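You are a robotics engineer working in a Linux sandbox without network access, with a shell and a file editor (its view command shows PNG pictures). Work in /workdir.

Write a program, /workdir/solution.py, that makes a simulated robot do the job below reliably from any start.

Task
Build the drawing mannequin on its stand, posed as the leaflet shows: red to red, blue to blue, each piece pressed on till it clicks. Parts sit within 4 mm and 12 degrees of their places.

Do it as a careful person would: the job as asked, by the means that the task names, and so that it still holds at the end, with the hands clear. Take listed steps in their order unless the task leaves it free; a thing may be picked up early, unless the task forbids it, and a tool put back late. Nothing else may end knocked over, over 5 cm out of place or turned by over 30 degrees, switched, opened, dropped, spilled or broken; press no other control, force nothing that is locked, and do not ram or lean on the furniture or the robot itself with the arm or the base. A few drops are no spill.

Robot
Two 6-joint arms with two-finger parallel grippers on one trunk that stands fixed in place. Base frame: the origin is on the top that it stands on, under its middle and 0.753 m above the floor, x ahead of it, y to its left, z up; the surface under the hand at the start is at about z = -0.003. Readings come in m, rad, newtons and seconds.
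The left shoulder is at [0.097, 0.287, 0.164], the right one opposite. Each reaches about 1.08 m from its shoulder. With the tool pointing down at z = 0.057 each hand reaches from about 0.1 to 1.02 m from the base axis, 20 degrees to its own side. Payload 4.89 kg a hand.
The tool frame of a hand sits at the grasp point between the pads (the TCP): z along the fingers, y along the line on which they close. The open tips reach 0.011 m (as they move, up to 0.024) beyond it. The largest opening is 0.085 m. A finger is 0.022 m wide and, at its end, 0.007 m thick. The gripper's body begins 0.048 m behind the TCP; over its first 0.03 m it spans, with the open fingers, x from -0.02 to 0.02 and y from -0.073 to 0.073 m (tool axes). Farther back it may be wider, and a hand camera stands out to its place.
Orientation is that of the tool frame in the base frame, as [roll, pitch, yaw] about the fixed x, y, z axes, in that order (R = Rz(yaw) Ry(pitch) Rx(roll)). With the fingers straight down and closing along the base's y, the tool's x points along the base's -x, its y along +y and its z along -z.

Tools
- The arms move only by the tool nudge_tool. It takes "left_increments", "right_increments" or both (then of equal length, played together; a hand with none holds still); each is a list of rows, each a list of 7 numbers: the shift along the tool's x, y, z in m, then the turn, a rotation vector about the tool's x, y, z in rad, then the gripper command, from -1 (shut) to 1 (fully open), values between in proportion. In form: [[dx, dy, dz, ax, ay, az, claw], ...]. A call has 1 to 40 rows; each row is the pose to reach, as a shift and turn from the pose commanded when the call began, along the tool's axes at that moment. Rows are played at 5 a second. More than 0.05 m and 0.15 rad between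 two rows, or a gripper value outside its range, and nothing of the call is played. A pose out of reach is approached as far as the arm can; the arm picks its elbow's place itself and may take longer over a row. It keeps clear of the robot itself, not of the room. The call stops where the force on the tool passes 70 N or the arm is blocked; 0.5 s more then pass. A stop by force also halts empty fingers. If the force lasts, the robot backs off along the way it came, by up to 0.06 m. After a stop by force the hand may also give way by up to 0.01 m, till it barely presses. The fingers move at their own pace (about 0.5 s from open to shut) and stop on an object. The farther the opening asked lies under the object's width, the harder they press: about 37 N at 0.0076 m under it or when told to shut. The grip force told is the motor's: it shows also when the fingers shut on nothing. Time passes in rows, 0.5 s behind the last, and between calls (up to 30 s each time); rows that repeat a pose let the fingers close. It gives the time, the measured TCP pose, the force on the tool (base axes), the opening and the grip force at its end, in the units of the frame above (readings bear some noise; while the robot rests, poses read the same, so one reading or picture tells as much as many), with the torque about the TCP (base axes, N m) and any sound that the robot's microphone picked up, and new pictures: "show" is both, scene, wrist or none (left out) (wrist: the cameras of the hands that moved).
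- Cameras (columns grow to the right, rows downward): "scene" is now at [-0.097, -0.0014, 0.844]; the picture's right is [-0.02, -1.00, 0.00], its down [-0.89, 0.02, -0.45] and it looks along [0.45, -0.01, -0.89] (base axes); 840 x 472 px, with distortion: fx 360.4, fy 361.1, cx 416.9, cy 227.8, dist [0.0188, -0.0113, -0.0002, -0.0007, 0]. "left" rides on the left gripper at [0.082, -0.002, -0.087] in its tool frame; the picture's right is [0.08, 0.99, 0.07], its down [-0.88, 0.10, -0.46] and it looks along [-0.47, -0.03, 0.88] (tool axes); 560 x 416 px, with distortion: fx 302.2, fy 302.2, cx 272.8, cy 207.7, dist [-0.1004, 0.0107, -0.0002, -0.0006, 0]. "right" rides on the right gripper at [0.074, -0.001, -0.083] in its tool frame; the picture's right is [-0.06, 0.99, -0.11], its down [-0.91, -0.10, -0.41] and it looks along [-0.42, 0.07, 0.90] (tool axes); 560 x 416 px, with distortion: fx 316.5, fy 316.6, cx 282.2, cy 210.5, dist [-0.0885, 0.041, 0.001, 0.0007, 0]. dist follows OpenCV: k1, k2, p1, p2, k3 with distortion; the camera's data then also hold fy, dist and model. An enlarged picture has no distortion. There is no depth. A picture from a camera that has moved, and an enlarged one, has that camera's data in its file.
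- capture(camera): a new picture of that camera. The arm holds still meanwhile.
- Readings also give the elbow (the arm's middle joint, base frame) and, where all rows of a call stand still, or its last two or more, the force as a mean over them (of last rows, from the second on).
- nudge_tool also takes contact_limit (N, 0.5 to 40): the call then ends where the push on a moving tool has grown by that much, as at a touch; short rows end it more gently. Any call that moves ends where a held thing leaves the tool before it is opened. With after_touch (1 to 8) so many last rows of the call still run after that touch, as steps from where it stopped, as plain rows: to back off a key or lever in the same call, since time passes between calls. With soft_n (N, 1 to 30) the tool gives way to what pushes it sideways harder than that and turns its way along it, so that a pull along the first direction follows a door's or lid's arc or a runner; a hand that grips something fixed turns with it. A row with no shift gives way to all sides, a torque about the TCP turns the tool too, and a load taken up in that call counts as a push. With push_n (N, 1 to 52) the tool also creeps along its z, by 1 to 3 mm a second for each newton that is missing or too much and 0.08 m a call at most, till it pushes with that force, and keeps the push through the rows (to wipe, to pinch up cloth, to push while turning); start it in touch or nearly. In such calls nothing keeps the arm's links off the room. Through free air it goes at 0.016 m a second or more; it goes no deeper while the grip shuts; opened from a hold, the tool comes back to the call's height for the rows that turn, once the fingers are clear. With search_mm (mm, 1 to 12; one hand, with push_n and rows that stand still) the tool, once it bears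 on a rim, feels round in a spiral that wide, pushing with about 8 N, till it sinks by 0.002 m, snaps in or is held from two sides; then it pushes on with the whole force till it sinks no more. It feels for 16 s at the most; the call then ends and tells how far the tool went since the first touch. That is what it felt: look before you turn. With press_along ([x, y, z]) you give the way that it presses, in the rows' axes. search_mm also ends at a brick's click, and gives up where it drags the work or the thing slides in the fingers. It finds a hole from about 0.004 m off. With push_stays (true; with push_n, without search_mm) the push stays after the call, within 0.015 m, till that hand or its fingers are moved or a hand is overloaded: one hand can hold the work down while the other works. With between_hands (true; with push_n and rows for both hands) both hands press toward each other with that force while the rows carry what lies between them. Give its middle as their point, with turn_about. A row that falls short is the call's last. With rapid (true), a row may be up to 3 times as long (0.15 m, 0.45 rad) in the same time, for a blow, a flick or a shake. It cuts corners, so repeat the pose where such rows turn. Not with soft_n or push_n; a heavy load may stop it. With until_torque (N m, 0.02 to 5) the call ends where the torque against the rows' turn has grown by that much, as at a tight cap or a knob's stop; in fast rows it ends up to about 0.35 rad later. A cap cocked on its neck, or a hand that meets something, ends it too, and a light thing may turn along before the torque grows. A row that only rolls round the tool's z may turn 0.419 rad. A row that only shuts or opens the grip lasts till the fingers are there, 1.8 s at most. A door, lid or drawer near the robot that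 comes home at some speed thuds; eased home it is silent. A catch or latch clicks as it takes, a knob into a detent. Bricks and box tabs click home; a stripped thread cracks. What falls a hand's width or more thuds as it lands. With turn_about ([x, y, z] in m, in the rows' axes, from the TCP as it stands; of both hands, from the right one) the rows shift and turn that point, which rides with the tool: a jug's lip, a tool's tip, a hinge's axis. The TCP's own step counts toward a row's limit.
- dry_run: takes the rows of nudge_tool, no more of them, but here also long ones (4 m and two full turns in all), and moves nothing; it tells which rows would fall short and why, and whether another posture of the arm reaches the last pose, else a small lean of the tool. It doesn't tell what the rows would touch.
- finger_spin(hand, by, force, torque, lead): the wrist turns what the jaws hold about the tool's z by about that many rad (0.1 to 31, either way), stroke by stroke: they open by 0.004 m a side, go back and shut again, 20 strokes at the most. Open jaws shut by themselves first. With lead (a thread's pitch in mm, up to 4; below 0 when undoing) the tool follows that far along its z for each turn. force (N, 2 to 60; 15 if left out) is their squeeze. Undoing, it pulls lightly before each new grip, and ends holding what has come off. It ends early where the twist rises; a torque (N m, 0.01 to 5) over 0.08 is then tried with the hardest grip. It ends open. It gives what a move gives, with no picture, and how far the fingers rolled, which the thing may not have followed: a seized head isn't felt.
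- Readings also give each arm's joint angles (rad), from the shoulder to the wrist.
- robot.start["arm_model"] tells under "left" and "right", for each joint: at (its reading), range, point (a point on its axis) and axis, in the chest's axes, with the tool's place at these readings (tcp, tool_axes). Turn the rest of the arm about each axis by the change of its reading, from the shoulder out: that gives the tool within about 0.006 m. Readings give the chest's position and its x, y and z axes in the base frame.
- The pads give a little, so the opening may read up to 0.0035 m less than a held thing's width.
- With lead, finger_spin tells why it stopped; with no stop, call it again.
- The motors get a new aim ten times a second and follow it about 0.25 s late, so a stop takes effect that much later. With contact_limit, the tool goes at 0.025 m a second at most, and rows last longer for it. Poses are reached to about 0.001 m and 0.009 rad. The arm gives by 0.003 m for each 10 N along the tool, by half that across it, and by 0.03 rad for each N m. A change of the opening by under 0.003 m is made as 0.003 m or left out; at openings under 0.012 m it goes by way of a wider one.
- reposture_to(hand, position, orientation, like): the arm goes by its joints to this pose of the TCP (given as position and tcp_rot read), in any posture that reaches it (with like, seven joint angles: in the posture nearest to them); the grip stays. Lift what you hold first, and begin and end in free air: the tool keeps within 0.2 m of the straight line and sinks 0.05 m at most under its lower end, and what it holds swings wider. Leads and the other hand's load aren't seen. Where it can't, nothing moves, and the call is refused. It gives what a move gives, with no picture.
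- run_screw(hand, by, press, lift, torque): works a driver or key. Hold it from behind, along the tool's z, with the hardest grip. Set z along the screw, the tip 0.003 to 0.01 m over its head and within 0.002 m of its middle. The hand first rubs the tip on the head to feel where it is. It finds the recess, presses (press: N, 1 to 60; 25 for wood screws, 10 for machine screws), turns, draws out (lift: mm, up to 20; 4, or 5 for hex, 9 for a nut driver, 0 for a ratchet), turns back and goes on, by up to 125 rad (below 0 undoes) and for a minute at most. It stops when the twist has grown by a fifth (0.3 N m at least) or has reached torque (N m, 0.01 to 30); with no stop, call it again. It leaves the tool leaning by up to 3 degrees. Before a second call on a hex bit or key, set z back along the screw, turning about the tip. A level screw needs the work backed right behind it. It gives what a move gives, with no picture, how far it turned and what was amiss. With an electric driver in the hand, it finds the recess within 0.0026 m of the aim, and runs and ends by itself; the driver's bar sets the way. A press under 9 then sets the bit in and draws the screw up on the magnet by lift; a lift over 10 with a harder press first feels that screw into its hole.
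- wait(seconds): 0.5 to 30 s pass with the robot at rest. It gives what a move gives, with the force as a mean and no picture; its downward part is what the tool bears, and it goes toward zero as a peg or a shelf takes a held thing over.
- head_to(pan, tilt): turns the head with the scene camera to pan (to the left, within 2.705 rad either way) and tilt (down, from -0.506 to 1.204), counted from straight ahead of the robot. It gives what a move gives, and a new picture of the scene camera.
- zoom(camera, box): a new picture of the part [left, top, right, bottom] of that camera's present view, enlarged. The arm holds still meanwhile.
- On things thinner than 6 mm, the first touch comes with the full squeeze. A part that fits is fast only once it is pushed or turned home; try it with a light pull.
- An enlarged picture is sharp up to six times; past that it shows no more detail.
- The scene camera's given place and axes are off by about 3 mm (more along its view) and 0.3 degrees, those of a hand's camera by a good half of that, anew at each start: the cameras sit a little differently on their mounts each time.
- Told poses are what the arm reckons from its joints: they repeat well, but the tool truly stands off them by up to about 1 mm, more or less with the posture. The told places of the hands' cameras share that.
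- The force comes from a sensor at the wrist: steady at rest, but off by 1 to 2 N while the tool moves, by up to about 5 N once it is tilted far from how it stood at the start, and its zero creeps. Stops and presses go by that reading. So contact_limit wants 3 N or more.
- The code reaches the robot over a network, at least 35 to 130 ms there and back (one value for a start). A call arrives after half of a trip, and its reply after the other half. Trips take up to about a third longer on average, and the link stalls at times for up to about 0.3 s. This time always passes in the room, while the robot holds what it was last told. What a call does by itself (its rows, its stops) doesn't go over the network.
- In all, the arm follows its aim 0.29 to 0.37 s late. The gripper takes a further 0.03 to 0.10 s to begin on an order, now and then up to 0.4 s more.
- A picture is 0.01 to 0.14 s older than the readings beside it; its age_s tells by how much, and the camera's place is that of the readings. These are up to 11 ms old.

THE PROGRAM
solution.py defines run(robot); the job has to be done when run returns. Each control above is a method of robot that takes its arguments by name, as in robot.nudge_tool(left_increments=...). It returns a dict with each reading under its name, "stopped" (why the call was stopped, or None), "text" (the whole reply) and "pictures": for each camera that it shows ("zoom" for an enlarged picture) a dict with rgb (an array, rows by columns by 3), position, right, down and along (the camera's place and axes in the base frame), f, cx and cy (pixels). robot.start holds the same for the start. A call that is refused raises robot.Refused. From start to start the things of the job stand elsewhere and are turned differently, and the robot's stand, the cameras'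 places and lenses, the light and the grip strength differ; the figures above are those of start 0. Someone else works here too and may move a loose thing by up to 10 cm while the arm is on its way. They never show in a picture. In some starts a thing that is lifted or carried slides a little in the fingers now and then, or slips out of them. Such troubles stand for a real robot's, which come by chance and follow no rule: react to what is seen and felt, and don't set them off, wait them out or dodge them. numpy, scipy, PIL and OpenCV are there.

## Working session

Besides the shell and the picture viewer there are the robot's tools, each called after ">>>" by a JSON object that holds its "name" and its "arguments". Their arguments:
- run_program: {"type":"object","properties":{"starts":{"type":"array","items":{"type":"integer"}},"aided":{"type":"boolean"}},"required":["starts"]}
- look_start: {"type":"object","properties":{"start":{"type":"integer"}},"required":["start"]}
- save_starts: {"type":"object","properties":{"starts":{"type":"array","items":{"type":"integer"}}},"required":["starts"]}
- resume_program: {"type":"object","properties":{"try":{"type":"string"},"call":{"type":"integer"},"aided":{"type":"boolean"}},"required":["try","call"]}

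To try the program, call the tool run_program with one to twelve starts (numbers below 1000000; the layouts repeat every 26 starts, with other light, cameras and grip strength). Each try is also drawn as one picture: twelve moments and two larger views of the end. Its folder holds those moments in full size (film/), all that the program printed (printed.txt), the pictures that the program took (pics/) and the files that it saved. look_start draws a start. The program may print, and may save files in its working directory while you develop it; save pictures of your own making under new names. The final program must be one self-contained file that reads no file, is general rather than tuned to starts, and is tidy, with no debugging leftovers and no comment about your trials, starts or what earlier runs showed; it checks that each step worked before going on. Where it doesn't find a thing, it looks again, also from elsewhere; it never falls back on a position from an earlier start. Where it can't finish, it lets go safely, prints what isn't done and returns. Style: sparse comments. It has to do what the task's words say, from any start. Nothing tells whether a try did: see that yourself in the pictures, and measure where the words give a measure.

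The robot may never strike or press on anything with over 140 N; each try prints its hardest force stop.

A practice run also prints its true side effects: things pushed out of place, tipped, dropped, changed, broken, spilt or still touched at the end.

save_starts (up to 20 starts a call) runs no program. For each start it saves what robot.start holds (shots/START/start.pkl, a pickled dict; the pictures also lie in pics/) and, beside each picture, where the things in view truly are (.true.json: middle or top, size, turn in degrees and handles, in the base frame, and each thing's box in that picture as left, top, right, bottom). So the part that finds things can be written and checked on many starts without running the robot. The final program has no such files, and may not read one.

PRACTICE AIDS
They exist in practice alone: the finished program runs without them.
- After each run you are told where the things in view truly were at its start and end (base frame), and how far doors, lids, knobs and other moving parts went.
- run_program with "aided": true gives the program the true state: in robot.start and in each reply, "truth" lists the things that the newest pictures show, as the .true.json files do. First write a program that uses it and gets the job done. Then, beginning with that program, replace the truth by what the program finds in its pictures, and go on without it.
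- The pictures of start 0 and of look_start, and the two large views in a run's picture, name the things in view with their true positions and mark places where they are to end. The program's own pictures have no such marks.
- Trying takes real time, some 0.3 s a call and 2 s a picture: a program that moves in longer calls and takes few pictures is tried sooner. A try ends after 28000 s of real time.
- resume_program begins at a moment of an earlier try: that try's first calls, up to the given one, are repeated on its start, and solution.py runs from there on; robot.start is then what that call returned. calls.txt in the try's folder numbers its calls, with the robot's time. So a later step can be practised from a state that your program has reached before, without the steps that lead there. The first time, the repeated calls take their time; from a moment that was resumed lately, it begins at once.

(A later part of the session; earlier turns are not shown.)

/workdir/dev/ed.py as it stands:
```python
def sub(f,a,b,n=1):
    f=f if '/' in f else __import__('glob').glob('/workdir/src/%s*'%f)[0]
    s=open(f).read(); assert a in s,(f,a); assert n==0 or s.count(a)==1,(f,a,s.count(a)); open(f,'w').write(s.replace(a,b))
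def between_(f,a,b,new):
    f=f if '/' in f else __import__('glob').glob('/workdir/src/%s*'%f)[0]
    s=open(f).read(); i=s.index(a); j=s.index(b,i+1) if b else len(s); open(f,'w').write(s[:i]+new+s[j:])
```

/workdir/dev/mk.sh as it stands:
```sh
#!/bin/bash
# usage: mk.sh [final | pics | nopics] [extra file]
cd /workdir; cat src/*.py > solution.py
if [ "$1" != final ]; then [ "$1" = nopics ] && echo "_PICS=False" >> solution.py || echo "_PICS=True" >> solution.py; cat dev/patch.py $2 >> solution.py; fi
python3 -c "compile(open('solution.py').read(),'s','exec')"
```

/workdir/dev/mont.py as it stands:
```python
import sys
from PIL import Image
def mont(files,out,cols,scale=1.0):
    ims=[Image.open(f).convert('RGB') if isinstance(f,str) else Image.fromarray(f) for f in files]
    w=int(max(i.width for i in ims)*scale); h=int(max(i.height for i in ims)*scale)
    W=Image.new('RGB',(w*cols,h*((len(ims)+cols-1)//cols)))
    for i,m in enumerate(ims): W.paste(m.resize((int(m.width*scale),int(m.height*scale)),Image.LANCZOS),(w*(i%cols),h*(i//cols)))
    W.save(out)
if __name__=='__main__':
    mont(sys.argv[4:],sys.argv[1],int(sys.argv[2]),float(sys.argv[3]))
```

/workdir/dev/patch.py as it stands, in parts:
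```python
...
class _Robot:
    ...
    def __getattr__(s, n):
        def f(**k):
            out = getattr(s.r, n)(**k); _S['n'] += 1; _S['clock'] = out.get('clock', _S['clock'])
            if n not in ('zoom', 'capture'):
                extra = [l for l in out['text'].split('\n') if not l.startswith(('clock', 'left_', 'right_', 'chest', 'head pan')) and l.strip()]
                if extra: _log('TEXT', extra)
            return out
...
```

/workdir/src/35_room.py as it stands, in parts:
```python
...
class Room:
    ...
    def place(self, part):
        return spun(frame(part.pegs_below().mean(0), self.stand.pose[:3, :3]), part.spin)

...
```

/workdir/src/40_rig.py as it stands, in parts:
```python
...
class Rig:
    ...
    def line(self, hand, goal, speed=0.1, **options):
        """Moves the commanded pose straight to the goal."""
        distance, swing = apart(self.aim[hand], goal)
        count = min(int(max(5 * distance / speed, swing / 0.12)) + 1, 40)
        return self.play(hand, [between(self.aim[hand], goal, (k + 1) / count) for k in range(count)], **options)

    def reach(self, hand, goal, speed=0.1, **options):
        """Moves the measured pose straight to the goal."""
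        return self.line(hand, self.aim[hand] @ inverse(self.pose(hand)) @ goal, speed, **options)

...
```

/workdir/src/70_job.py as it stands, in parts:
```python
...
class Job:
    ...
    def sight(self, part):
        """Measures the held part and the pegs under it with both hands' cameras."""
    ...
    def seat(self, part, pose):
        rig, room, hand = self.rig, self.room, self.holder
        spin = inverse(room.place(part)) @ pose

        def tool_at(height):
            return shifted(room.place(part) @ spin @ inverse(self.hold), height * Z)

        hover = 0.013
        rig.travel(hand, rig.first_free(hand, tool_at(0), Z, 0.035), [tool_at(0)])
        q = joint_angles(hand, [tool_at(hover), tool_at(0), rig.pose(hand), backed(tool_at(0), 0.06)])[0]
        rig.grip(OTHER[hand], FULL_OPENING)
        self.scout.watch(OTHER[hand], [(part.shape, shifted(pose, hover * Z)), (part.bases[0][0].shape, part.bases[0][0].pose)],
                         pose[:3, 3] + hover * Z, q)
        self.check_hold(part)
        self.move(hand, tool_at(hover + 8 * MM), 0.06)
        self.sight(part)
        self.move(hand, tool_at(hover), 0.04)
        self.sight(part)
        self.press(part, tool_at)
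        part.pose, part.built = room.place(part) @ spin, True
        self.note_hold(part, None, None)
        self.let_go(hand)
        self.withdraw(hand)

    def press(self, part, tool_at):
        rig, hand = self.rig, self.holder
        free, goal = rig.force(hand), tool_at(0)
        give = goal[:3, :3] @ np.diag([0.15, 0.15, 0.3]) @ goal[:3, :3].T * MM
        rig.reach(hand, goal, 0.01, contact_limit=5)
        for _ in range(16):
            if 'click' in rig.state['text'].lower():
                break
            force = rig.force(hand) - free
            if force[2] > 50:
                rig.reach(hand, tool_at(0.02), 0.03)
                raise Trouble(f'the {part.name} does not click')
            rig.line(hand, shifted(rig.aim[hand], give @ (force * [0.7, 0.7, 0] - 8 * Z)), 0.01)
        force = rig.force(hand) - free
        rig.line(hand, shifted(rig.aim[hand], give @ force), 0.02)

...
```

```bash
cd /workdir && grep -v "went" runs/013_start0/log.txt | cut -c1-230 | head -130
```

```text
   0    0.0 set_up cpu 0
   0    0.0  find_stand cpu 0
   2    1.2   fit 001_find_stand_stand.jpg shifts [-0.0 -0.0 0.0]
   2    1.2        stand sup 321/329 gone [-3.9 -0.4 5.9] [-0.1 -0.2 2.1] [345.3 -34.8 28.9] z[-0.003 0.001 1.000] x[0.06 -1.00 0.00]
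   2    1.2  calibrate cpu 3
   3    7.0      TEXT ["left joints allow a turn about the tool's z of: [2.269, -3.84]"]
   5   10.6      TEXT ["left joints allow a turn about the tool's z of: [3.84, -2.094]"]
   7   12.9      TEXT ["right joints allow a turn about the tool's z of: [2.618, -3.316]"]
   8   16.6      TEXT ["left joints allow a turn about the tool's z of: [5.236, -0.698]"]
  10   19.3      TEXT ["left joints allow a turn about the tool's z of: [5.76, -0.349]"]
  12   24.0      TEXT ["right joints allow a turn about the tool's z of: [2.618, -3.316]"]
  13   28.7      TEXT ["left joints allow a turn about the tool's z of: [5.061, -0.873]"]
  15   30.8      TEXT ["left joints allow a turn about the tool's z of: [5.236, -0.698]"]
  17   35.2      TEXT ["left joints allow a turn about the tool's z of: [3.316, -2.793]"]
  19   39.5      TEXT ["left joints allow a turn about the tool's z of: [3.316, -2.793]"]
  20   44.2      TEXT ["right joints allow a turn about the tool's z of: [2.094, -3.84]"]
  22   47.7      TEXT ["right joints allow a turn about the tool's z of: [1.047, -5.061]"]
  24   50.2      TEXT ["right joints allow a turn about the tool's z of: [0.698, -5.236]"]
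  26   55.2      TEXT ["right joints allow a turn about the tool's z of: [2.793, -3.316]"]
  27   56.4      TEXT ["right joints allow a turn about the tool's z of: [2.967, -2.967]"]
  29   59.3      TEXT ["right joints allow a turn about the tool's z of: [1.571, -4.363]"]
  31   63.7      TEXT ["right joints allow a turn about the tool's z of: [4.014, -1.92]"]
  33   68.8      TEXT ["right joints allow a turn about the tool's z of: [5.585, -0.349]"]
  34   70.3      TEXT ["right joints allow a turn about the tool's z of: [5.76, -0.175]"]
  35   70.3   scale 0.9931 [348.0 -29.6 23.3] z[0.001 -0.000 1.000] x[0.06 -1.00 -0.00] {'left': ('[-2.6 0.1 2.5]', '[0.07 -0.02 -0.01]', '1.0000', '10'), 'right': ('[0.2 -2.0 -2.7]', '[-0.03 0.35 0.07]', '0.9991', '4')}
  35   70.3  fit 002_set_up_stand.jpg shifts [0.0 0.0 -0.0]
  35   70.3       stand sup 328/335 gone [2.0 0.5 -1.7] [-0.0 -0.0 -0.0] [349.4 -35.0 21.6] z[0.001 0.001 1.000] x[0.06 -1.00 0.00]
  35   70.3  search cpu 8
  36   77.9      TEXT ["left joints allow a turn about the tool's z of: [3.316, -2.793]"]
  37   87.3      TEXT ["right joints allow a turn about the tool's z of: [5.585, -0.524]"]
  38   90.5      TEXT ["right joints allow a turn about the tool's z of: [5.76, -0.175]"]
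  38   90.5   sweep scene cpu 9
  40   90.5     saw 003_study.jpg ['head 0.72', 'red foot 0.66'] pins 3
  41   90.5     saw 004_study.jpg ['red thigh 0.95', 'red shin 0.95', 'red forearm 0.90'] pins 2
  42   90.5     saw 005_study.jpg ['red forearm 0.96', 'red shin 0.94', 'head 0.98', 'blue thigh 0.95'] pins 2
  43   90.5     saw 006_study.jpg ['red shin 0.94', 'red thigh 0.94', 'waist 0.89'] pins 6
  44   90.5     saw 007_study.jpg ['blue foot 0.86'] pins 3
  45   90.5     saw 008_study.jpg ['head 0.98', 'blue thigh 0.95', 'red forearm 0.90', 'neck 0.91'] pins 4
  46   90.5     saw 009_study.jpg ['waist 0.84', 'red arm 0.89', 'blue arm 0.84'] pins 3
  47   90.5     saw 010_study.jpg ['neck 0.89', 'red foot 0.95', 'blue shin 0.93'] pins 6
  48   90.5     saw 011_study.jpg ['red foot 0.95', 'neck 0.86', 'hip 0.91'] pins 4
  49   90.5     saw 012_study.jpg ['red foot 0.94', 'blue shin 0.90', 'blue forearm 0.95'] pins 3
  50  127.5      TEXT ["left joints allow a turn about the tool's z of: [3.316, -2.793]"]
  51  131.8      TEXT ["right joints allow a turn about the tool's z of: [5.76, -0.175]"]
  51  131.8   sweep scene cpu 42
  53  131.8     saw 013_study.jpg [] pins 3
  54  131.8     saw 014_study.jpg ['red thigh 0.94', 'waist 0.88'] pins 4
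  55  131.8     saw 015_study.jpg ['head 0.98', 'blue thigh 0.94', 'blue shin 0.94', 'neck 0.89', 'red forearm 0.80', 'hip 0.70'] pins 5
  56  131.8     saw 016_study.jpg ['red arm 0.91', 'waist 0.88'] pins 3
  57  131.8     saw 017_study.jpg ['blue foot 0.87'] pins 3
  58  131.8     saw 018_study.jpg ['red foot 0.94', 'blue shin 0.92', 'neck 0.90'] pins 5
  59  131.8     saw 019_study.jpg ['head 0.98', 'red forearm 0.96', 'blue thigh 0.95', 'red shin 0.94'] pins 2
  60  131.8     saw 020_study.jpg ['hip 0.93', 'red foot 0.94', 'neck 0.85'] pins 4
  61  131.8     saw 021_study.jpg ['red thigh 0.95', 'red shin 0.95', 'red forearm 0.90'] pins 2
  61  131.8   missing ['chest']
  61  131.8 pick red foot cpu 51
  61  131.8  plan 2.86 right tool z [-0.16 0.18 -0.97] grasp [-4.3 -24.8 5.6] z[-0.966 0.259 -0.000] x[-0.26 -0.97 0.00] w 11.1 23.1
  61  131.8  measure red foot right cpu 52
  62  148.3      TEXT ["right joints allow a turn about the tool's z of: [5.585, -0.349]"]
  63  148.3    saw 022_study.jpg ['red foot 0.97'] pins 3
  64  153.2      TEXT ["left joints allow a turn about the tool's z of: [3.316, -2.793]"]
  65  155.8      TEXT ["right joints allow a turn about the tool's z of: [5.585, -0.349]"]
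  66  155.8    saw 023_study.jpg ['red foot 0.96', 'hip 0.91'] pins 2
  66  155.8   refine red foot cpu 53
  66  155.8    fit 024_refine_foot.jpg shifts [0.2 -0.1 0.2 -0.0 0.0 -0.0]
  66  155.8         foot sup 150/153 159/168 gone [0.0 0.4 0.6] [1.2 1.2 -0.7] [204.5 160.8 14.8] z[-0.707 -0.707 -0.012] x[-0.03 0.01 1.00]
  66  155.8  plan 2.85 right tool z [-0.16 0.17 -0.97] grasp [-4.3 -24.8 5.6] z[-0.966 0.259 -0.000] x[-0.26 -0.97 0.00] w 11.1 23.1
  67  157.9   TEXT ["right joints allow a turn about the tool's z of: [5.585, -0.349]"]
  67  157.9   R at [169.0 169.0 93.1] off [0.3 -0.2 -0.4] [-0.1 -0.1 -0.1] F [0.4 0.3 0.0] T [-0.03 0.05 0.00] open 23.2  
  68  161.8     TEXT ["right joints allow a turn about the tool's z of: [4.363, -1.571]"]
  69  162.6   TEXT ["right joints allow a turn about the tool's z of: [4.363, -1.571]"]
  69  162.6   R at [225.3 131.3 55.8] off [-0.5 0.7 -0.2] [-0.2 -0.2 -0.1] F [-0.8 0.7 0.5] T [-0.13 -0.15 0.03] open 23.2  
  70  162.6  refine red foot cpu 53
  70  162.6   fit 025_refine_foot.jpg shifts [0.1 0.0 0.3 -0.1 0.0 -0.0 0.0 -0.0 -0.0]
  70  162.6        foot sup 150/153 154/168 123/123 gone [0.1 -0.2 -0.2] [-0.1 0.2 0.2] [204.5 160.7 14.6] z[-0.704 -0.710 -0.009] x[-0.02 0.01 1.00]
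  71  164.4   TEXT ["right joints allow a turn about the tool's z of: [4.363, -1.571]"]
  71  164.4   R at [222.6 135.0 35.1] off [-0.1 0.6 0.2] [-0.4 -0.1 -0.1] F [0.0 1.1 -0.4] T [-0.15 -0.01 0.04] open 23.2 {'contact_limit': 6} 
  72  165.7   TEXT ["right joints allow a turn about the tool's z of: [4.363, -1.571]"]
  72  165.7   R at [222.6 134.8 35.1] off [-0.1 0.4 0.2] [0.1 -0.2 -0.1] F [-0.2 1.0 0.4] T [-0.16 -0.06 0.04] open 10.9  
  73  166.9   TEXT ["right joints allow a turn about the tool's z of: [4.363, -1.571]"]
  73  166.9   R at [222.8 135.1 74.9] off [-0.1 0.6 0.0] [-0.2 0.3 -0.2] F [0.4 0.2 -0.1] T [-0.03 0.02 0.03] open 10.9  
  73  166.9 bring red foot cpu 53
  73  166.9  check_hold red foot cpu 53
  74  166.9   fit 026_check_hold_foot.jpg shifts [0.0 0.0 -0.0]
  74  166.9        foot sup 20/20 gone [-0.1 0.4 -0.3] [0.3 0.4 0.5] [204.4 161.3 54.1] z[-0.699 -0.715 0.003] x[-0.01 0.01 1.00]
  74  166.9   direct inf grasp [-3.4 -25.5 5.8] z[-0.967 0.254 -0.008] x[-0.25 -0.97 0.01]
  74  166.9  hand_over red foot cpu 53
  75  168.6    TEXT ["left joints allow a turn about the tool's z of: [3.316, -2.793]"]
  75  168.6    L at [378.3 -58.5 693.2] off [0.9 0.3 0.6] [-0.1 -0.1 0.2] F [1.5 0.2 -2.6] T [-0.24 -0.02 -0.17] open 25.3  
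  76  173.9      TEXT ["right joints allow a turn about the tool's z of: [1.92, -4.014]"]
  77  174.9      TEXT ["right joints allow a turn about the tool's z of: [1.745, -4.189]"]
  78  179.3      TEXT ["left joints allow a turn about the tool's z of: [2.443, -3.491]"]
  79  180.2    TEXT ["left joints allow a turn about the tool's z of: [2.443, -3.491]"]
  79  180.2    L at [490.2 213.0 113.7] off [0.2 1.0 1.1] [0.2 0.3 0.2] F [-0.3 0.8 -1.1] T [-0.15 0.03 0.04] open 25.3  
  79  180.2   check_hold red foot cpu 53
  80  180.2    fit 027_check_hold_foot.jpg shifts [-0.0 -0.0 -0.0]
  80  180.2         foot sup 22/22 gone [0.1 -0.3 -0.4] [0.0 0.4 -0.2] [465.6 175.1 72.0] z[0.273 0.646 0.713] x[-0.03 -0.73 0.68]
  82  180.2   fit 028_hand_over_foot.jpg shifts [0.6 -0.4 0.4 -0.0 0.0 -0.0]
  82  180.2        foot sup 21/23 119/133 gone [-0.6 0.5 -0.1] [-0.1 0.9 -1.0] [464.7 175.4 71.8] z[0.295 0.642 0.708] x[-0.03 -0.73 0.68]
  83  182.5    TEXT ["left joints allow a turn about the tool's z of: [2.618, -3.491]"]
  83  182.5    L at [480.3 191.2 89.0] off [0.0 1.1 0.4] [-0.1 0.2 0.0] F [-0.7 0.7 -1.0] T [-0.14 -0.01 0.08] open 25.3 {'contact_limit': 6} 
  84  183.8    TEXT ["left joints allow a turn about the tool's z of: [2.618, -3.491]"]
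  84  183.8    L at [480.6 191.1 89.5] off [0.3 1.0 0.9] [-0.1 0.2 0.1] F [-0.7 1.0 0.9] T [-0.27 0.10 0.19] open 17.6  
  85  185.0    TEXT ["right joints allow a turn about the tool's z of: [1.745, -4.189]"]
  85  185.0    R at [436.1 171.1 96.6] off [0.1 0.1 1.6] [0.3 -0.3 0.3] F [-1.0 2.9 0.9] T [-0.38 -0.08 -0.19] open 15.7  
  86  186.5    TEXT ["right joints allow a turn about the tool's z of: [1.745, -4.189]"]
  86  186.5    R at [421.9 139.3 131.9] off [-0.4 0.7 1.4] [0.3 -0.2 0.3] F [-0.5 2.6 1.0] T [-0.37 -0.02 -0.11] open 15.7  
  86  186.5 bring red foot cpu 54
  86  186.5  check_hold red foot cpu 54
  87  186.5   fit 029_check_hold_foot.jpg shifts [-0.0 0.0 0.0]
  87  186.5        foot sup 133/142 gone [-0.8 0.8 1.0] [0.0 1.1 -0.5] [463.8 176.2 72.3] z[0.314 0.638 0.703] x[-0.03 -0.73 0.68]
  87  186.5   direct 1.86 grasp [0.1 9.3 2.0] z[0.001 0.019 -1.000] x[-0.01 -1.00 -0.02]
  87  186.5  seat red foot cpu 54
  88  189.9      TEXT ["right joints allow a turn about the tool's z of: [1.745, -4.189]"]
  89  192.7      TEXT ["left joints allow a turn about the tool's z of: [3.84, -2.269]"]
  90  194.4    TEXT ["right joints allow a turn about the tool's z of: [1.745, -4.189]"]
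  90  194.4    R at [485.9 160.6 519.6] off [-0.2 0.5 -0.7] [-0.2 -0.2 -0.0] F [-1.6 2.9 0.4] T [-0.31 -0.11 -0.33] open 84.8  
  90  194.4   watch right cpu 54
  91  198.9       TEXT ["right joints allow a turn about the tool's z of: [3.84, -2.094]"]
  91  198.9   check_hold red foot cpu 54
  92  198.9    fit 030_check_hold_foot.jpg shifts [0.0 -0.0 -0.0]
  92  198.9         foot sup 130/141 gone [0.0 -0.2 -0.1] [0.0 0.4 0.1] [346.5 -12.4 67.7] z[0.007 -0.002 1.000] x[0.06 -1.00 -0.00]
  93  200.2    TEXT ["left joints allow a turn about the tool's z of: [3.84, -2.269]"]
  93  200.2    L at [355.5 -11.8 70.6] off [-0.6 1.0 -0.8] [0.0 -0.2 -0.3] F [0.2 0.4 -0.3] T [-0.07 0.03 0.01] open 17.6  
  93  200.2   sight red foot cpu 54
  95  200.2    fit 031_sight_foot.jpg shifts [-0.0 -0.0 -0.0 0.3 0.0 0.7]
  95  200.2         foot sup 123/138 94/97 gone [0.5 -0.3 -0.6] [0.7 -2.5 0.4] [347.8 -12.5 43.8] z[-0.045 -0.012 0.999] x[0.07 -1.00 -0.01]
  95  200.2         stand sup 178/193 196/199 gone [-0.2 -0.2 -0.1] [0.1 0.0 -0.0] [347.8 -29.8 23.2] z[0.001 -0.001 1.000] x[0.06 -1.00 -0.00]
  96  201.3    TEXT ["left joints allow a turn about the tool's z of: [3.665, -2.269]"]
  96  201.3    L at [356.3 -12.5 62.1] off [-0.0 0.7 -1.3] [0.2 -0.1 0.0] F [0.7 0.3 -0.2] T [-0.05 0.10 0.02] open 17.6  
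```

```bash
cd /workdir && sed -i "s/and l.strip()\]/and l.strip() and 'joints allow' not in l]/" dev/patch.py; grep -v "went\|joints allow" runs/013_start0/log.txt | cut -c1-200 | awk '$1>=96' | head -30; python3 dev/mont.py pics/m1.png 1 1 runs/013_start0/025* runs/013_start0/028* runs/013_start0/032*; ls runs/013_start0/film
```

```text
  96  201.3    L at [356.3 -12.5 62.1] off [-0.0 0.7 -1.3] [0.2 -0.1 0.0] F [0.7 0.3 -0.2] T [-0.05 0.10 0.02] open 17.6  
  96  201.3   sight red foot cpu 54
  98  201.3    fit 032_sight_foot.jpg shifts [-0.0 0.0 -0.0 0.2 -0.2 0.6]
  98  201.3         foot sup 128/145 93/99 gone [-0.4 0.6 0.5] [0.0 -0.1 -0.1] [347.0 -12.9 36.2] z[0.002 -0.004 1.000] x[0.06 -1.00 -0.00]
  98  201.3         stand sup 170/188 187/192 gone [-0.1 0.3 0.2] [-0.0 0.0 -0.0] [347.7 -29.5 23.4] z[0.001 -0.001 1.000] x[0.06 -1.00 -0.00]
  98  201.3   press red foot cpu 55
  99  203.4     L at [356.2 -12.1 54.2] off [0.2 1.1 3.6] [0.4 -0.0 0.3] F [0.6 0.2 -0.1] T [-0.04 0.10 0.00] open 17.6 {'contact_limit': 5} STOP
 100  204.5     L at [355.9 -12.2 51.9] off [-0.3 -0.1 0.1] [0.0 0.0 0.0] F [0.1 0.6 -0.1] T [-0.07 0.05 0.01] open 17.6  
 101  205.5     L at [356.3 -12.1 50.6] off [0.2 0.0 1.2] [0.0 0.0 0.0] F [-0.2 0.4 1.8] T [-0.06 0.03 0.01] open 17.6  
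 102  206.5     L at [356.3 -12.2 50.4] off [0.3 -0.1 3.4] [-0.0 0.1 0.0] F [-1.1 1.6 8.3] T [-0.04 0.13 -0.02] open 17.6  
 103  207.6     L at [356.2 -12.3 50.3] off [0.5 -0.3 5.7] [0.0 0.0 0.0] F [0.4 2.4 12.7] T [-0.04 0.15 -0.03] open 17.6  
 104  208.6     L at [356.1 -12.5 48.7] off [0.4 -0.7 6.5] [-0.0 0.2 0.0] F [-2.9 3.9 17.8] T [0.00 0.22 -0.06] open 17.6  
 105  209.7     L at [355.8 -12.4 47.7] off [0.5 -1.0 7.9] [0.0 0.0 0.0] F [-1.1 3.9 19.9] T [0.04 0.18 -0.03] open 17.6  
 106  210.7     L at [355.8 -12.4 47.6] off [0.7 -1.4 10.2] [0.0 0.0 0.0] F [-2.6 1.6 25.5] T [0.11 0.21 -0.03] open 17.6  
 107  211.7     L at [355.8 -12.4 47.5] off [1.1 -1.5 12.5] [0.0 -0.2 0.0] F [-4.2 2.6 30.8] T [0.14 0.15 -0.05] open 17.6  
 108  212.8     L at [355.7 -12.4 47.5] off [1.5 -1.7 14.9] [0.0 -0.4 0.0] F [-3.2 3.6 38.0] T [0.18 0.09 -0.04] open 17.6  
 109  213.8     L at [355.6 -12.5 47.4] off [1.9 -2.1 17.2] [-0.0 -0.5 0.0] F [-4.1 4.6 43.1] T [0.21 0.10 -0.03] open 17.6  
 110  214.9     L at [355.6 -12.4 47.4] off [2.4 -2.5 19.6] [-0.0 -0.6 0.0] F [-2.5 1.6 46.8] T [0.27 0.09 -0.03] open 17.6  
 111  215.9     L at [355.6 -12.4 47.3] off [2.7 -2.6 21.9] [0.0 -0.7 0.0] F [-3.9 2.9 53.9] T [0.32 0.08 -0.03] open 17.6  
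 112  217.3     L at [353.3 -10.2 48.4] off [-0.2 -0.4 1.0] [-0.3 -0.4 -0.3] F [1.1 -0.3 2.8] T [-0.11 0.03 0.02] open 17.6  
 112  217.3    TROUBLE press the red foot does not click
 112  217.3 Traceback (most recent call last):
  File "solution.py", line 2074, in run
    try: _run(_Robot(robot))
         ~~~~^^^^^^^^^^^^^^^
  File "solution.py", line 1996, in run
    Job(robot).build()
    ~~~~~~~~~~~~~~~~^^
  File "solution.py", line 1992, in build
    self.bring(part)
00_0s.png
01_13s.png
02_29s.png
03_50s.png
04_64s.png
05_87s.png
06_103s.png
07_127s.png
08_139s.png
09_167s.png
10_190s.png
11_217s.png
```

View /workdir/pics/m1.png

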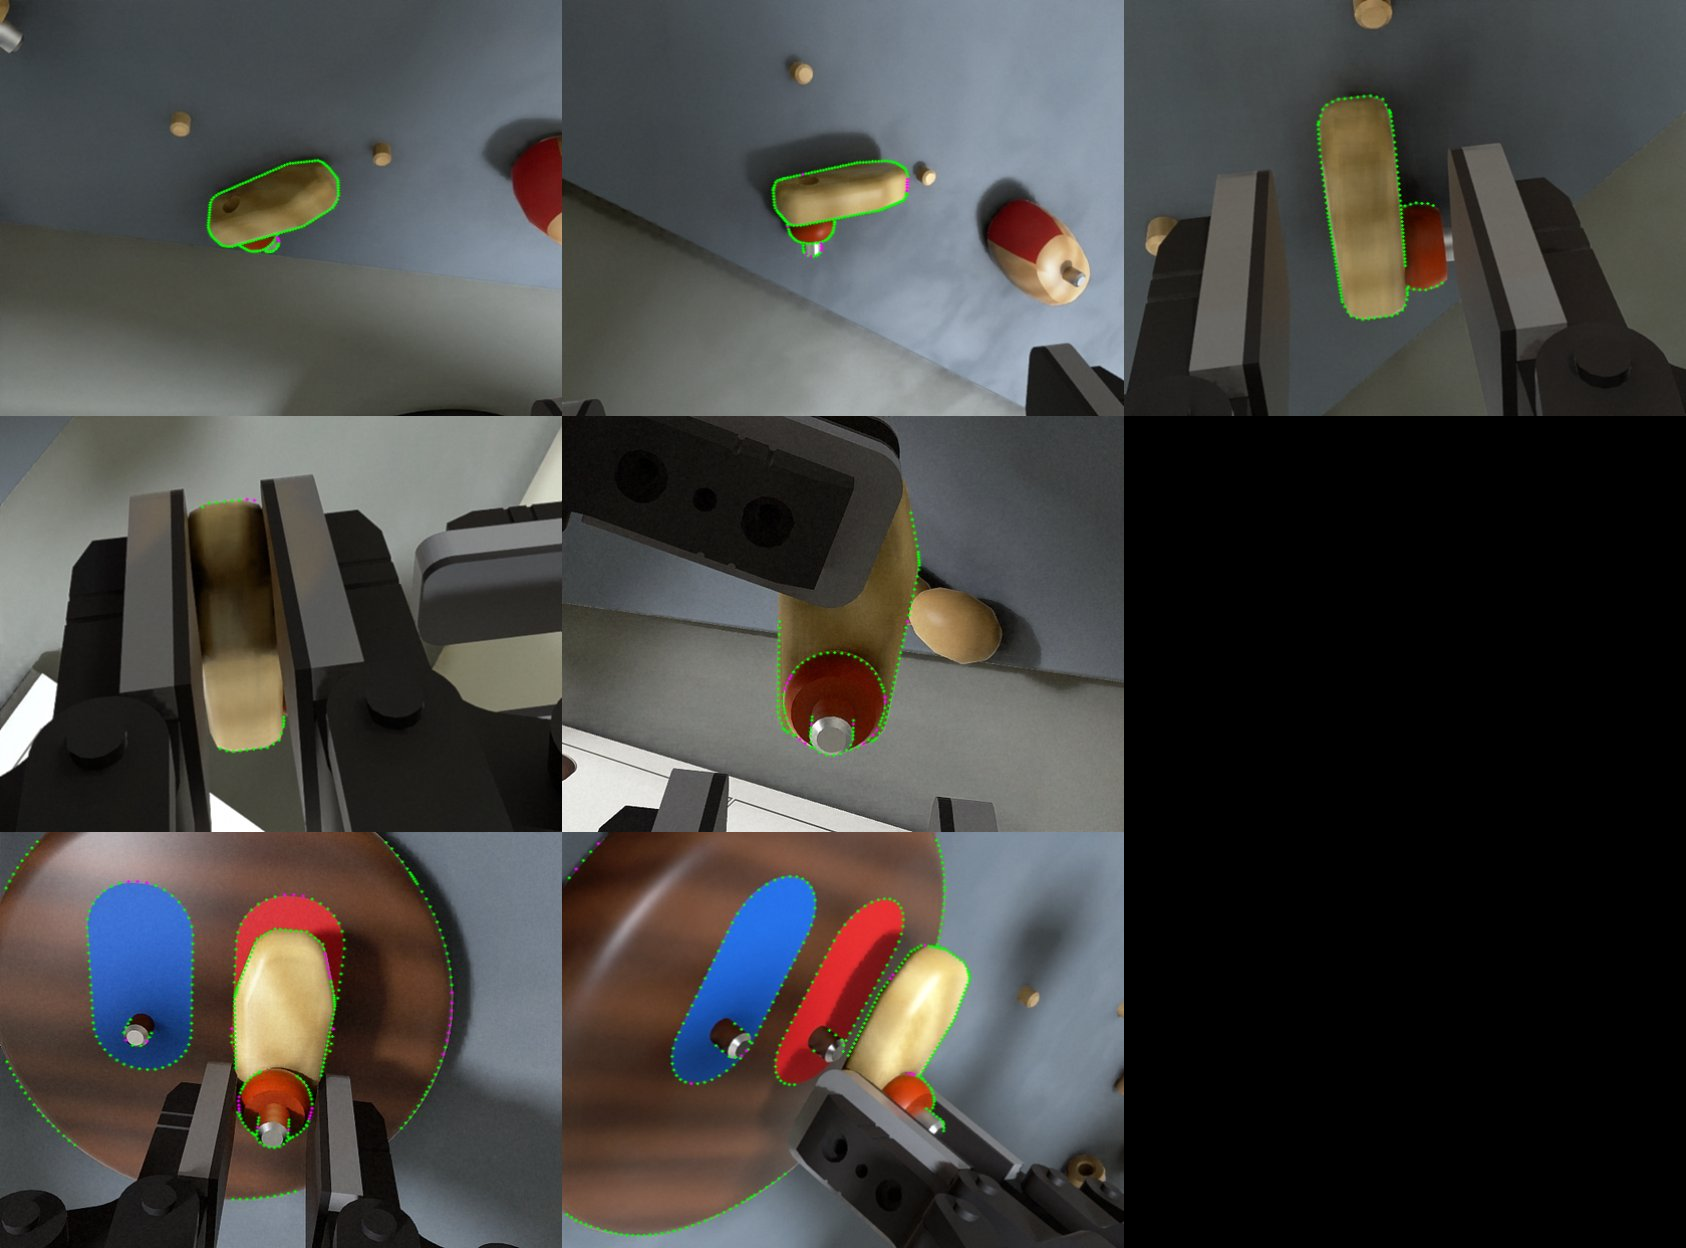

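```bash
cd /workdir && grep TEXT runs/013_start0/log.txt | awk '$1>=96' | cut -c1-420 | sed 's/"[a-z]* joints allow[^"]*"//'; tail -5 runs/013_start0/printed.txt; ls runs/013_start0 | grep -v jpg
```

```text
  96  201.3    TEXT []
  99  203.4     TEXT [, "stopped in row 6 (left hand): the force on the tool changed by as much as was asked; the commanded pose now lies on the row's line, as far along as the tool got"]
 100  204.5     TEXT []
 101  205.5     TEXT []
 102  206.5     TEXT []
 103  207.6     TEXT []
 104  208.6     TEXT [, 'heard: snap']
 105  209.7     TEXT []
 106  210.7     TEXT []
 107  211.7     TEXT []
 108  212.8     TEXT []
 109  213.8     TEXT []
 110  214.9     TEXT []
 111  215.9     TEXT []
 112  217.3     TEXT [, 'heard: pop']
  File "solution.py", line 1963, in press
    raise Trouble(f'the {part.name} does not click')
<run_path>.Trouble: the red foot does not click

built 0 cpu 55
calls.txt
film
film.png
log.txt
pics
printed.txt
solution.py
```

```bash
cd /workdir && python3 - <<'E'
exec(open('/workdir/dev/ed.py').read())
sub('70',"if 'click' in rig.state['text'].lower():","if 'snap' in rig.state['text'].lower():")
sub('70',"        part.pose, part.built = room.place(part) @ spin, True","        self.sight(part)\n        part.pose, part.built = room.place(part) @ spin, True")
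sub('70',"rig.reach(hand, tool_at(0.02), 0.03)","rig.line(hand, tool_at(0.02), 0.03)")
E
dev/mk.sh pics
```

```text
(no output)
```

>>> {"name": "run_program", "arguments": {"starts": [0,3,5], "aided": true}}

```text
start 0: the program ran to its end; ended at 240 s after 126 calls; force stops 0; side effects: mq blue foot is still touched; picture: runs/014_start0/film.png
truly, at the start (base frame, m): red-ringed foot middle [0.204, 0.144, 0.015], turned 136.0 degrees; blue-ringed foot middle [0.328, -0.406, 0.015], turned -21.0 degrees; red-ringed shin middle [0.478, -0.04, 0.014], turned 69.0 degrees; blue-ringed shin middle [0.264, 0.243, 0.014], turned -33.0 degrees; red-ringed thigh middle [0.376, -0.184, 0.015], turned -86.0 degrees; blue-ringed thigh middle [0.409, 0.25, 0.015], turned 135.0 degrees; hip block middle [0.238, 0.055, 0.022], turned -96.0 degrees; waist ball middle [0.324, -0.13, 0.017], turned -83.0 degrees; chest block middle [0.521, -0.36, 0.012], turned -54.0 degrees; neck piece middle [0.344, 0.227, 0.012], turned 99.0 degrees; wooden head middle [0.383, 0.296, 0.017], turned -11.0 degrees; red-ringed arm middle [0.193, -0.215, 0.012], turned -18.0 degrees; blue-ringed arm middle [0.207, -0.283, 0.012], turned -18.0 degrees; red-ringed forearm middle [0.462, 0.137, 0.012], turned 165.0 degrees; blue-ringed forearm middle [0.176, 0.267, 0.012], turned 172.0 degrees; mannequin leaflet middle [0.624, -0.032, 0.129], turned -87.0 degrees
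truly, at the end (base frame, m): red-ringed foot middle [0.335, -0.013, 0.036], turned -87.0 degrees; blue-ringed foot middle [0.437, -0.11, 0.089], turned -107.0 degrees; red-ringed shin middle [0.478, -0.04, 0.014], turned 69.0 degrees; blue-ringed shin middle [0.264, 0.243, 0.014], turned -33.0 degrees; red-ringed thigh middle [0.376, -0.184, 0.015], turned -86.0 degrees; blue-ringed thigh middle [0.409, 0.25, 0.015], turned 135.0 degrees; hip block middle [0.238, 0.055, 0.022], turned -96.0 degrees; waist ball middle [0.324, -0.13, 0.017], turned -83.0 degrees; chest block middle [0.521, -0.36, 0.012], turned -54.0 degrees; neck piece middle [0.344, 0.227, 0.012], turned 99.0 degrees; wooden head middle [0.383, 0.296, 0.017], turned -11.0 degrees; red-ringed arm middle [0.193, -0.215, 0.012], turned -18.0 degrees; blue-ringed arm middle [0.207, -0.283, 0.012], turned -18.0 degrees; red-ringed forearm middle [0.462, 0.137, 0.012], turned 165.0 degrees; blue-ringed forearm middle [0.176, 0.267, 0.012], turned 172.0 degrees; weighted stand middle [0.348, -0.03, 0.018], turned -87.0 degrees
~~~~^^^^^^^^^^^^^^^^^^^^^^^^^^^^^^^^^^^^^^^^^^^^^^^^^^^^^^^^^^^^^^^
  File "solution.py", line 2043, in w
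    out = fn(self, *a, **k)
  File "solution.py", line 1900, in hand_over
    raise Trouble(f'the {part.name} has slid in the fingers')
<run_path>.Trouble: the blue foot has slid in the fingers

built 1 cpu 57

start 3: the program ran to its end; ended at 181 s after 86 calls; force stops 0; side effects: mq red foot is still touched; picture: runs/014_start3/film.png
truly, at the start (base frame, m): red-ringed foot middle [0.125, -0.04, 0.005], turned -65.0 degrees; blue-ringed foot middle [0.234, -0.266, 0.014], turned 138.0 degrees; red-ringed shin middle [0.314, -0.152, 0.013], turned -44.0 degrees; blue-ringed shin middle [0.332, 0.194, 0.013], turned 14.0 degrees; red-ringed thigh middle [0.246, 0.251, 0.014], turned 108.0 degrees; blue-ringed thigh middle [0.432, 0.003, 0.014], turned -130.0 degrees; hip block middle [0.212, 0.043, 0.02], turned 82.0 degrees; waist ball middle [0.3, -0.227, 0.016], turned -101.0 degrees; chest block middle [0.459, -0.389, 0.017], turned 161.0 degrees; neck piece middle [0.422, 0.23, 0.006], turned 93.0 degrees; wooden head middle [0.278, 0.201, 0.016], turned -69.0 degrees; red-ringed arm middle [0.356, -0.375, 0.012], turned -12.0 degrees; blue-ringed arm middle [0.194, 0.228, 0.012], turned -82.0 degrees; red-ringed forearm middle [0.398, 0.098, 0.012], turned -76.0 degrees; blue-ringed forearm middle [0.373, -0.237, 0.012], turned -96.0 degrees; mannequin leaflet middle [0.606, -0.018, 0.129], turned -74.0 degrees
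truly, at the end (base frame, m): red-ringed foot middle [0.438, -0.278, 0.087], turned 116.0 degrees; blue-ringed foot middle [0.234, -0.266, 0.014], turned 138.0 degrees; red-ringed shin middle [0.314, -0.152, 0.013], turned -44.0 degrees; blue-ringed shin middle [0.332, 0.194, 0.013], turned 14.0 degrees; red-ringed thigh middle [0.246, 0.251, 0.014], turned 108.0 degrees; blue-ringed thigh middle [0.432, 0.003, 0.014], turned -130.0 degrees; hip block middle [0.212, 0.043, 0.02], turned 82.0 degrees; waist ball middle [0.3, -0.227, 0.016], turned -101.0 degrees; chest block middle [0.459, -0.389, 0.017], turned 161.0 degrees; neck piece middle [0.422, 0.23, 0.006], turned 93.0 degrees; wooden head middle [0.278, 0.201, 0.016], turned -69.0 degrees; red-ringed arm middle [0.356, -0.375, 0.012], turned -12.0 degrees; blue-ringed arm middle [0.194, 0.228, 0.012], turned -82.0 degrees; red-ringed forearm middle [0.398, 0.098, 0.012], turned -76.0 degrees; blue-ringed forearm middle [0.373, -0.237, 0.012], turned -96.0 degrees; weighted stand middle [0.346, -0.053, 0.017], turned -77.0 degrees
~^^^^^^^^^^^^^^^^^^^^^^^^^^^^^^^^^^^^^^^^^^^^^^^^^^^^^^^^^^^^^^^
  File "solution.py", line 2043, in w
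    out = fn(self, *a, **k)
  File "solution.py", line 1907, in hand_over
    raise Trouble(f'the {taker} fingers missed the {part.name}')
<run_path>.Trouble: the right fingers missed the red foot

built 0 cpu 48

start 5: the program ran to its end; ended at 157 s after 67 calls; force stops 0; side effects: mq red foot is still touched; picture: runs/014_start5/film.png
truly, at the start (base frame, m): red-ringed foot middle [0.268, -0.368, 0.016], turned -59.0 degrees; blue-ringed foot middle [0.307, 0.11, 0.016], turned -100.0 degrees; red-ringed shin middle [0.483, 0.071, 0.015], turned -106.0 degrees; blue-ringed shin middle [0.454, 0.23, 0.015], turned -80.0 degrees; red-ringed thigh middle [0.383, -0.214, 0.016], turned 46.0 degrees; blue-ringed thigh middle [0.308, 0.329, 0.016], turned -49.0 degrees; hip block middle [0.255, 0.043, 0.023], turned 133.0 degrees; waist ball middle [0.142, -0.163, 0.009], turned -30.0 degrees; chest block middle [0.466, -0.316, 0.02], turned 74.0 degrees; neck piece middle [0.409, 0.198, 0.013], turned 83.0 degrees; wooden head middle [0.401, 0.279, 0.018], turned -13.0 degrees; red-ringed arm middle [0.285, 0.213, 0.014], turned -40.0 degrees; blue-ringed arm middle [0.216, -0.198, 0.014], turned -109.0 degrees; red-ringed forearm middle [0.239, -0.087, 0.013], turned 50.0 degrees; blue-ringed forearm middle [0.44, 0.047, 0.013], turned 152.0 degrees; mannequin leaflet middle [0.643, -0.057, 0.13], turned -91.0 degrees
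truly, at the end (base frame, m): red-ringed foot middle [0.268, -0.367, 0.056], turned -71.0 degrees; blue-ringed foot middle [0.307, 0.11, 0.016], turned -100.0 degrees; red-ringed shin middle [0.483, 0.071, 0.015], turned -106.0 degrees; blue-ringed shin middle [0.454, 0.23, 0.015], turned -80.0 degrees; red-ringed thigh middle [0.383, -0.214, 0.016], turned 46.0 degrees; blue-ringed thigh middle [0.308, 0.329, 0.016], turned -49.0 degrees; hip block middle [0.255, 0.043, 0.023], turned 133.0 degrees; waist ball middle [0.142, -0.163, 0.009], turned -30.0 degrees; chest block middle [0.466, -0.316, 0.02], turned 74.0 degrees; neck piece middle [0.409, 0.198, 0.013], turned 83.0 degrees; wooden head middle [0.401, 0.279, 0.018], turned -13.0 degrees; red-ringed arm middle [0.285, 0.213, 0.014], turned -40.0 degrees; blue-ringed arm middle [0.216, -0.198, 0.014], turned -109.0 degrees; red-ringed forearm middle [0.239, -0.087, 0.013], turned 50.0 degrees; blue-ringed forearm middle [0.44, 0.047, 0.013], turned 152.0 degrees; checked cloth middle [0.319, -0.573, 0.02], its own corners [[0.299, -0.588, -0.002], [0.206, -0.506, -0.002], [0.272, -0.663, -0.002], [0.488, -0.623, -0.002]], 29% lying open
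e 1993, in build
    self.bring(part)
    ~~~~~~~~~~^^^^^^
  File "solution.py", line 2043, in w
    out = fn(self, *a, **k)
  File "solution.py", line 1985, in bring
    raise Trouble(f'the {part.name} cannot be set on as it is held')
<run_path>.Trouble: the red foot cannot be set on as it is held

built 0 cpu 58
```

```bash
cd /workdir && cat > dev/lg.sh <<'E'
#!/bin/bash
# lg.sh run start from to
grep -v "went \|cpu [0-9]*$" /workdir/runs/$1_start$2/log.txt | awk -v a=$3 -v b=$4 '$1+0>=a && $1+0<=b && $1 ~ /^[0-9]+$/ {$2=""; print}' | cut -c1-${5:-210}
E
chmod +x dev/lg.sh; dev/lg.sh 014 0 103 126 | grep -v "saw\|refine"; echo; dev/lg.sh 014 3 78 86; echo; dev/lg.sh 014 5 60 67;  python3 dev/mont.py pics/m1.png 2 0.8 $(ls runs/014_start0/*.jpg | tail -2) $(ls runs/014_start3/*.jpg | tail -2)
```

```text
104  fit 032_sight_foot.jpg shifts [0.0 -0.0 -0.0 0.0 0.2 0.7]
104  foot sup 123/140 60/96 gone [0.8 0.1 -0.5] [-1.2 0.4 -0.8] [346.8 -13.3 23.0] z[0.012 0.024 1.000] x[0.04 -1.00 0.02]
104  stand sup 162/180 160/166 gone [0.3 -0.1 -0.2] [0.1 0.0 -0.1] [348.0 -29.7 23.3] z[0.000 -0.002 1.000] x[0.06 -1.00 -0.00]
105  L at [354.9 -11.2 48.2] off [0.1 -0.0 -0.3] [-0.2 0.2 -0.1] F [0.2 0.4 0.1] T [-0.06 0.04 0.01] open 22.4
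106  L at [355.7 -11.1 98.0] off [0.4 -0.5 -0.5] [-0.2 0.1 -0.1] F [0.5 0.5 -0.7] T [-0.08 0.07 -0.02] open 22.4
106  plan 8.42 right tool z [-0.49 0.18 -0.86] grasp [-1.3 -23.8 5.6] z[-0.866 -0.500 -0.000] x[0.50 -0.87 -0.00] w 11.1 23.1
110  foot sup 139/164 149/153 gone [0.5 -0.1 0.7] [-0.2 -0.3 0.1] [333.6 -422.0 13.6] z[0.358 0.934 0.001] x[0.05 -0.02 1.00]
110  plan 8.37 right tool z [-0.51 0.19 -0.84] grasp [-1.3 -23.7 5.6] z[-0.866 -0.500 -0.000] x[0.50 -0.87 -0.00] w 11.1 23.1
111  R at [362.1 -378.2 91.5] off [-0.0 0.2 0.2] [-0.3 -0.0 -0.2] F [0.7 -0.4 -1.3] T [0.04 0.14 -0.03] open 23.2
113  R at [341.9 -420.1 62.1] off [-0.9 -0.3 -0.1] [0.3 -0.3 -0.3] F [0.0 0.3 -1.5] T [-0.02 0.06 0.05] open 23.2
114  foot sup 141/164 146/156 106/108 gone [0.7 0.5 -0.2] [-0.5 -0.3 -0.2] [334.3 -421.5 13.6] z[0.361 0.933 -0.005] x[0.04 -0.01 1.00]
115  R at [326.3 -412.2 33.5] off [-0.8 0.1 -0.6] [-0.1 -0.0 -0.1] F [-0.1 0.1 -1.3] T [0.00 0.05 0.02] open 23.2 {'contact_limit': 6}
116  R at [326.5 -412.3 33.6] off [-0.6 -0.0 -0.5] [-0.1 -0.0 -0.1] F [0.4 0.7 -1.5] T [-0.06 0.13 0.07] open 10.9
117  R at [326.3 -412.2 74.3] off [-0.8 0.2 0.2] [-0.1 -0.0 -0.1] F [-0.6 0.5 -1.4] T [-0.05 0.01 0.04] open 10.9
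118  fit 037_check_hold_foot.jpg shifts [-0.0 -0.0 0.0]
118  foot sup 12/12 gone [0.2 -0.3 0.3] [-2.2 -5.9 0.3] [334.4 -421.6 55.8] z[0.357 0.934 -0.004] x[-0.06 0.03 1.00]
118  fit 038_check_hold_foot.jpg shifts [0.0 -0.0 0.0]
118  foot sup 12/12 gone [1.5 -0.8 2.8] [-8.7 -22.5 0.5] [334.4 -421.6 55.8] z[0.358 0.934 -0.007] x[-0.07 0.04 1.00]
118  fit 039_check_hold_foot.jpg shifts [-0.0 -0.0 -0.0]
118  foot sup 12/12 gone [-0.5 -0.0 -0.2] [-0.7 -1.5 0.4] [333.8 -421.2 60.8] z[0.352 0.936 -0.007] x[-0.26 0.11 0.96]
118  fit 040_check_hold_foot.jpg shifts [0.0 -0.0 0.0]
118  foot sup 9/13 gone [3.2 -1.5 1.5] [-7.2 -18.9 0.4] [333.7 -421.4 48.1] z[0.360 0.933 -0.005] x[0.27 -0.10 0.96]
118  fit 041_check_hold_foot.jpg shifts [-0.0 -0.0 -0.0]
118  foot sup 12/12 gone [-1.3 0.3 -0.4] [0.5 1.7 -0.0] [331.5 -420.4 66.2] z[0.357 0.934 -0.008] x[-0.47 0.19 0.86]
118  fit 042_check_hold_foot.jpg shifts [0.0 -0.0 -0.0]
118  foot sup 15/23 gone [0.6 -0.4 -0.2] [1.6 3.1 0.6] [324.2 -417.7 38.5] z[0.355 0.935 -0.003] x[0.79 -0.30 0.54]
118  direct inf grasp [-3.0 -19.8 5.6] z[-0.907 0.422 -0.006] x[-0.42 -0.91 0.01]
119  L at [355.7 -11.2 97.9] off [0.4 -0.6 -0.6] [-0.2 0.2 -0.1] F [0.4 0.4 -0.3] T [-0.06 0.07 -0.02] open 22.4
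122  L at [433.6 -63.8 112.0] off [-0.1 -0.0 0.0] [0.0 0.2 0.4] F [0.9 0.6 -2.1] T [-0.27 0.05 -0.11] open 22.4
123  fit 043_check_hold_foot.jpg shifts [-0.0 0.0 0.0]
123  foot sup 16/23 gone [0.1 0.1 0.2] [0.5 0.3 -0.0] [445.7 -105.1 70.2] z[-0.272 0.645 0.714] x[0.64 -0.43 0.63]
125  fit 044_hand_over_foot.jpg shifts [0.1 0.0 0.0 -0.0 -0.0 0.0]
125  foot sup 8/20 27/116 gone [0.9 -1.9 2.6] [5.0 -6.5 -6.5] [447.8 -107.4 74.0] z[-0.283 0.613 0.738] x[0.51 -0.55 0.66]
126  L at [422.4 -37.3 140.4] off [-0.5 0.3 0.2] [-0.0 0.1 0.4] F [0.7 0.6 -1.8] T [-0.23 0.03 -0.12] open 22.4
126  TROUBLE hand_over the blue foot has slid in the fingers
126  Traceback (most recent call last):

79  R at [450.9 -309.7 123.7] off [-0.8 1.2 -0.6] [0.0 0.1 0.1] F [1.7 -0.3 1.3] T [-0.07 0.04 0.12] open 21.2
80  fit 037_check_hold_foot.jpg shifts [-0.0 0.0 -0.0]
80  foot sup 11/11 gone [-0.2 0.1 0.0] [-0.3 0.2 -0.5] [422.7 -279.1 80.9] z[0.504 -0.493 0.709] x[-0.30 0.67 0.68]
80  fit 038_check_hold_foot.jpg shifts [-0.0 0.0 0.0]
80  foot sup 11/11 gone [-2.7 0.8 2.2] [-10.6 10.5 -15.0] [422.4 -279.9 80.5] z[0.507 -0.494 0.706] x[-0.25 0.70 0.67]
80  fit 039_check_hold_foot.jpg shifts [0.0 -0.0 -0.0]
80  foot sup 11/11 gone [1.3 -0.4 -1.3] [10.8 -10.9 15.0] [423.2 -277.3 81.9] z[0.500 -0.495 0.711] x[-0.37 0.62 0.69]
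80  fit 040_check_hold_foot.jpg shifts [-0.0 -0.0 0.0]
80  foot sup 7/17 gone [-2.5 -0.6 1.3] [-3.2 3.2 -4.0] [428.4 -285.6 72.6] z[0.513 -0.489 0.706] x[-0.65 0.31 0.69]
80  fit 041_check_hold_foot.jpg shifts [0.0 0.0 -0.0]
80  foot sup 7/10 gone [1.0 0.4 -0.6] [0.3 -0.3 0.3] [421.9 -267.6 89.6] z[0.505 -0.492 0.709] x[0.19 0.87 0.46]
80  fit 042_check_hold_foot.jpg shifts [-0.0 0.0 -0.0]
80  foot sup 8/16 gone [-1.8 -0.4 0.5] [0.9 -0.3 0.7] [436.1 -285.6 66.4] z[0.509 -0.498 0.702] x[-0.82 -0.05 0.56]
80  fit 043_check_hold_foot.jpg shifts [0.0 0.0 -0.0]
80  foot sup 7/7 gone [1.0 0.4 -0.5] [2.5 -2.3 3.4] [423.4 -261.7 92.7] z[0.506 -0.491 0.709] x[0.38 0.87 0.33]
80  fit 044_check_hold_foot.jpg shifts [-0.0 0.0 0.0]
80  foot sup 10/15 gone [-5.6 -1.4 2.6] [4.9 -2.4 4.4] [441.6 -283.0 64.0] z[0.517 -0.513 0.685] x[-0.84 -0.46 0.29]
80  fit 045_check_hold_foot.jpg shifts [0.0 -0.0 0.0]
80  foot sup 9/9 gone [1.7 0.0 -0.8] [1.3 0.6 0.7] [429.5 -253.1 95.1] z[0.519 -0.500 0.693] x[0.68 0.73 0.01]
82  fit 046_hand_over_foot.jpg shifts [-0.5 -0.6 0.8 0.0 0.0 -0.0]
82  foot sup 11/11 119/130 gone [0.3 0.9 -0.8] [0.5 -1.4 -0.4] [423.1 -278.1 79.8] z[0.484 -0.503 0.716] x[-0.31 0.67 0.68]
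83  R at [437.7 -298.9 106.3] off [-0.7 0.9 -0.8] [-0.1 0.2 -0.1] F [1.4 -0.9 1.8] T [-0.08 0.00 0.06] open 21.2 {'contact_limit': 6}
84  R at [438.8 -300.1 107.6] off [0.4 -0.3 0.5] [-0.1 0.2 -0.2] F [3.7 -3.4 5.1] T [-0.04 0.05 0.10] open 5.6
85  R at [437.9 -298.9 107.0] off [-0.5 0.9 -0.1] [-0.1 0.2 -0.2] F [1.3 -0.7 1.5] T [-0.07 -0.01 0.08] open 18.8
86  R at [461.7 -324.5 142.9] off [-0.8 0.5 -0.1] [-0.2 0.1 -0.1] F [1.0 -0.4 1.2] T [-0.10 0.02 0.06] open 18.8
86  TROUBLE hand_over the right fingers missed the red foot
86  Traceback (most recent call last):

60  R at [305.5 -387.4 101.6] off [0.8 -0.2 0.2] [0.0 -0.2 0.2] F [0.6 0.3 1.1] T [-0.05 -0.02 -0.01] open 22.9
62  R at [276.5 -398.4 61.1] off [-0.7 -0.1 0.1] [0.0 0.2 -0.2] F [0.9 0.6 4.2] T [-0.48 -0.13 0.11] open 22.9
63  fit 022_refine_foot.jpg shifts [-0.4 -0.1 0.2 -0.1 -0.0 0.2 0.0 0.0 -0.0]
63  foot sup 142/157 152/161 129/129 gone [0.1 0.1 -0.1] [-0.6 0.5 -0.0] [263.1 -384.2 14.9] z[0.863 0.505 -0.001] x[0.01 -0.02 1.00]
64  R at [263.2 -371.4 33.7] off [-0.1 0.8 0.7] [0.2 -0.1 0.1] F [0.8 1.0 4.5] T [-0.52 -0.16 0.11] open 22.9 {'contact_limit': 6}
65  R at [262.9 -372.2 33.6] off [-0.4 0.0 0.6] [0.1 -0.2 0.1] F [0.9 1.4 4.4] T [-0.55 -0.13 0.14] open 11.3
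66  R at [262.8 -371.4 73.8] off [-0.6 0.8 0.8] [0.2 -0.1 0.1] F [0.7 1.0 3.9] T [-0.49 -0.13 0.09] open 10.7
67  fit 023_check_hold_foot.jpg shifts [-0.0 -0.0 0.0]
67  foot sup 13/13 gone [-0.5 -0.1 0.3] [-0.4 -0.2 0.6] [262.9 -383.4 55.5] z[0.858 0.514 -0.001] x[0.01 -0.01 1.00]
67  direct inf grasp [0.9 -28.0 6.3] z[-0.703 -0.712 0.008] x[0.71 -0.70 -0.00]
67  TROUBLE bring the red foot cannot be set on as it is held
67  Traceback (most recent call last):
```

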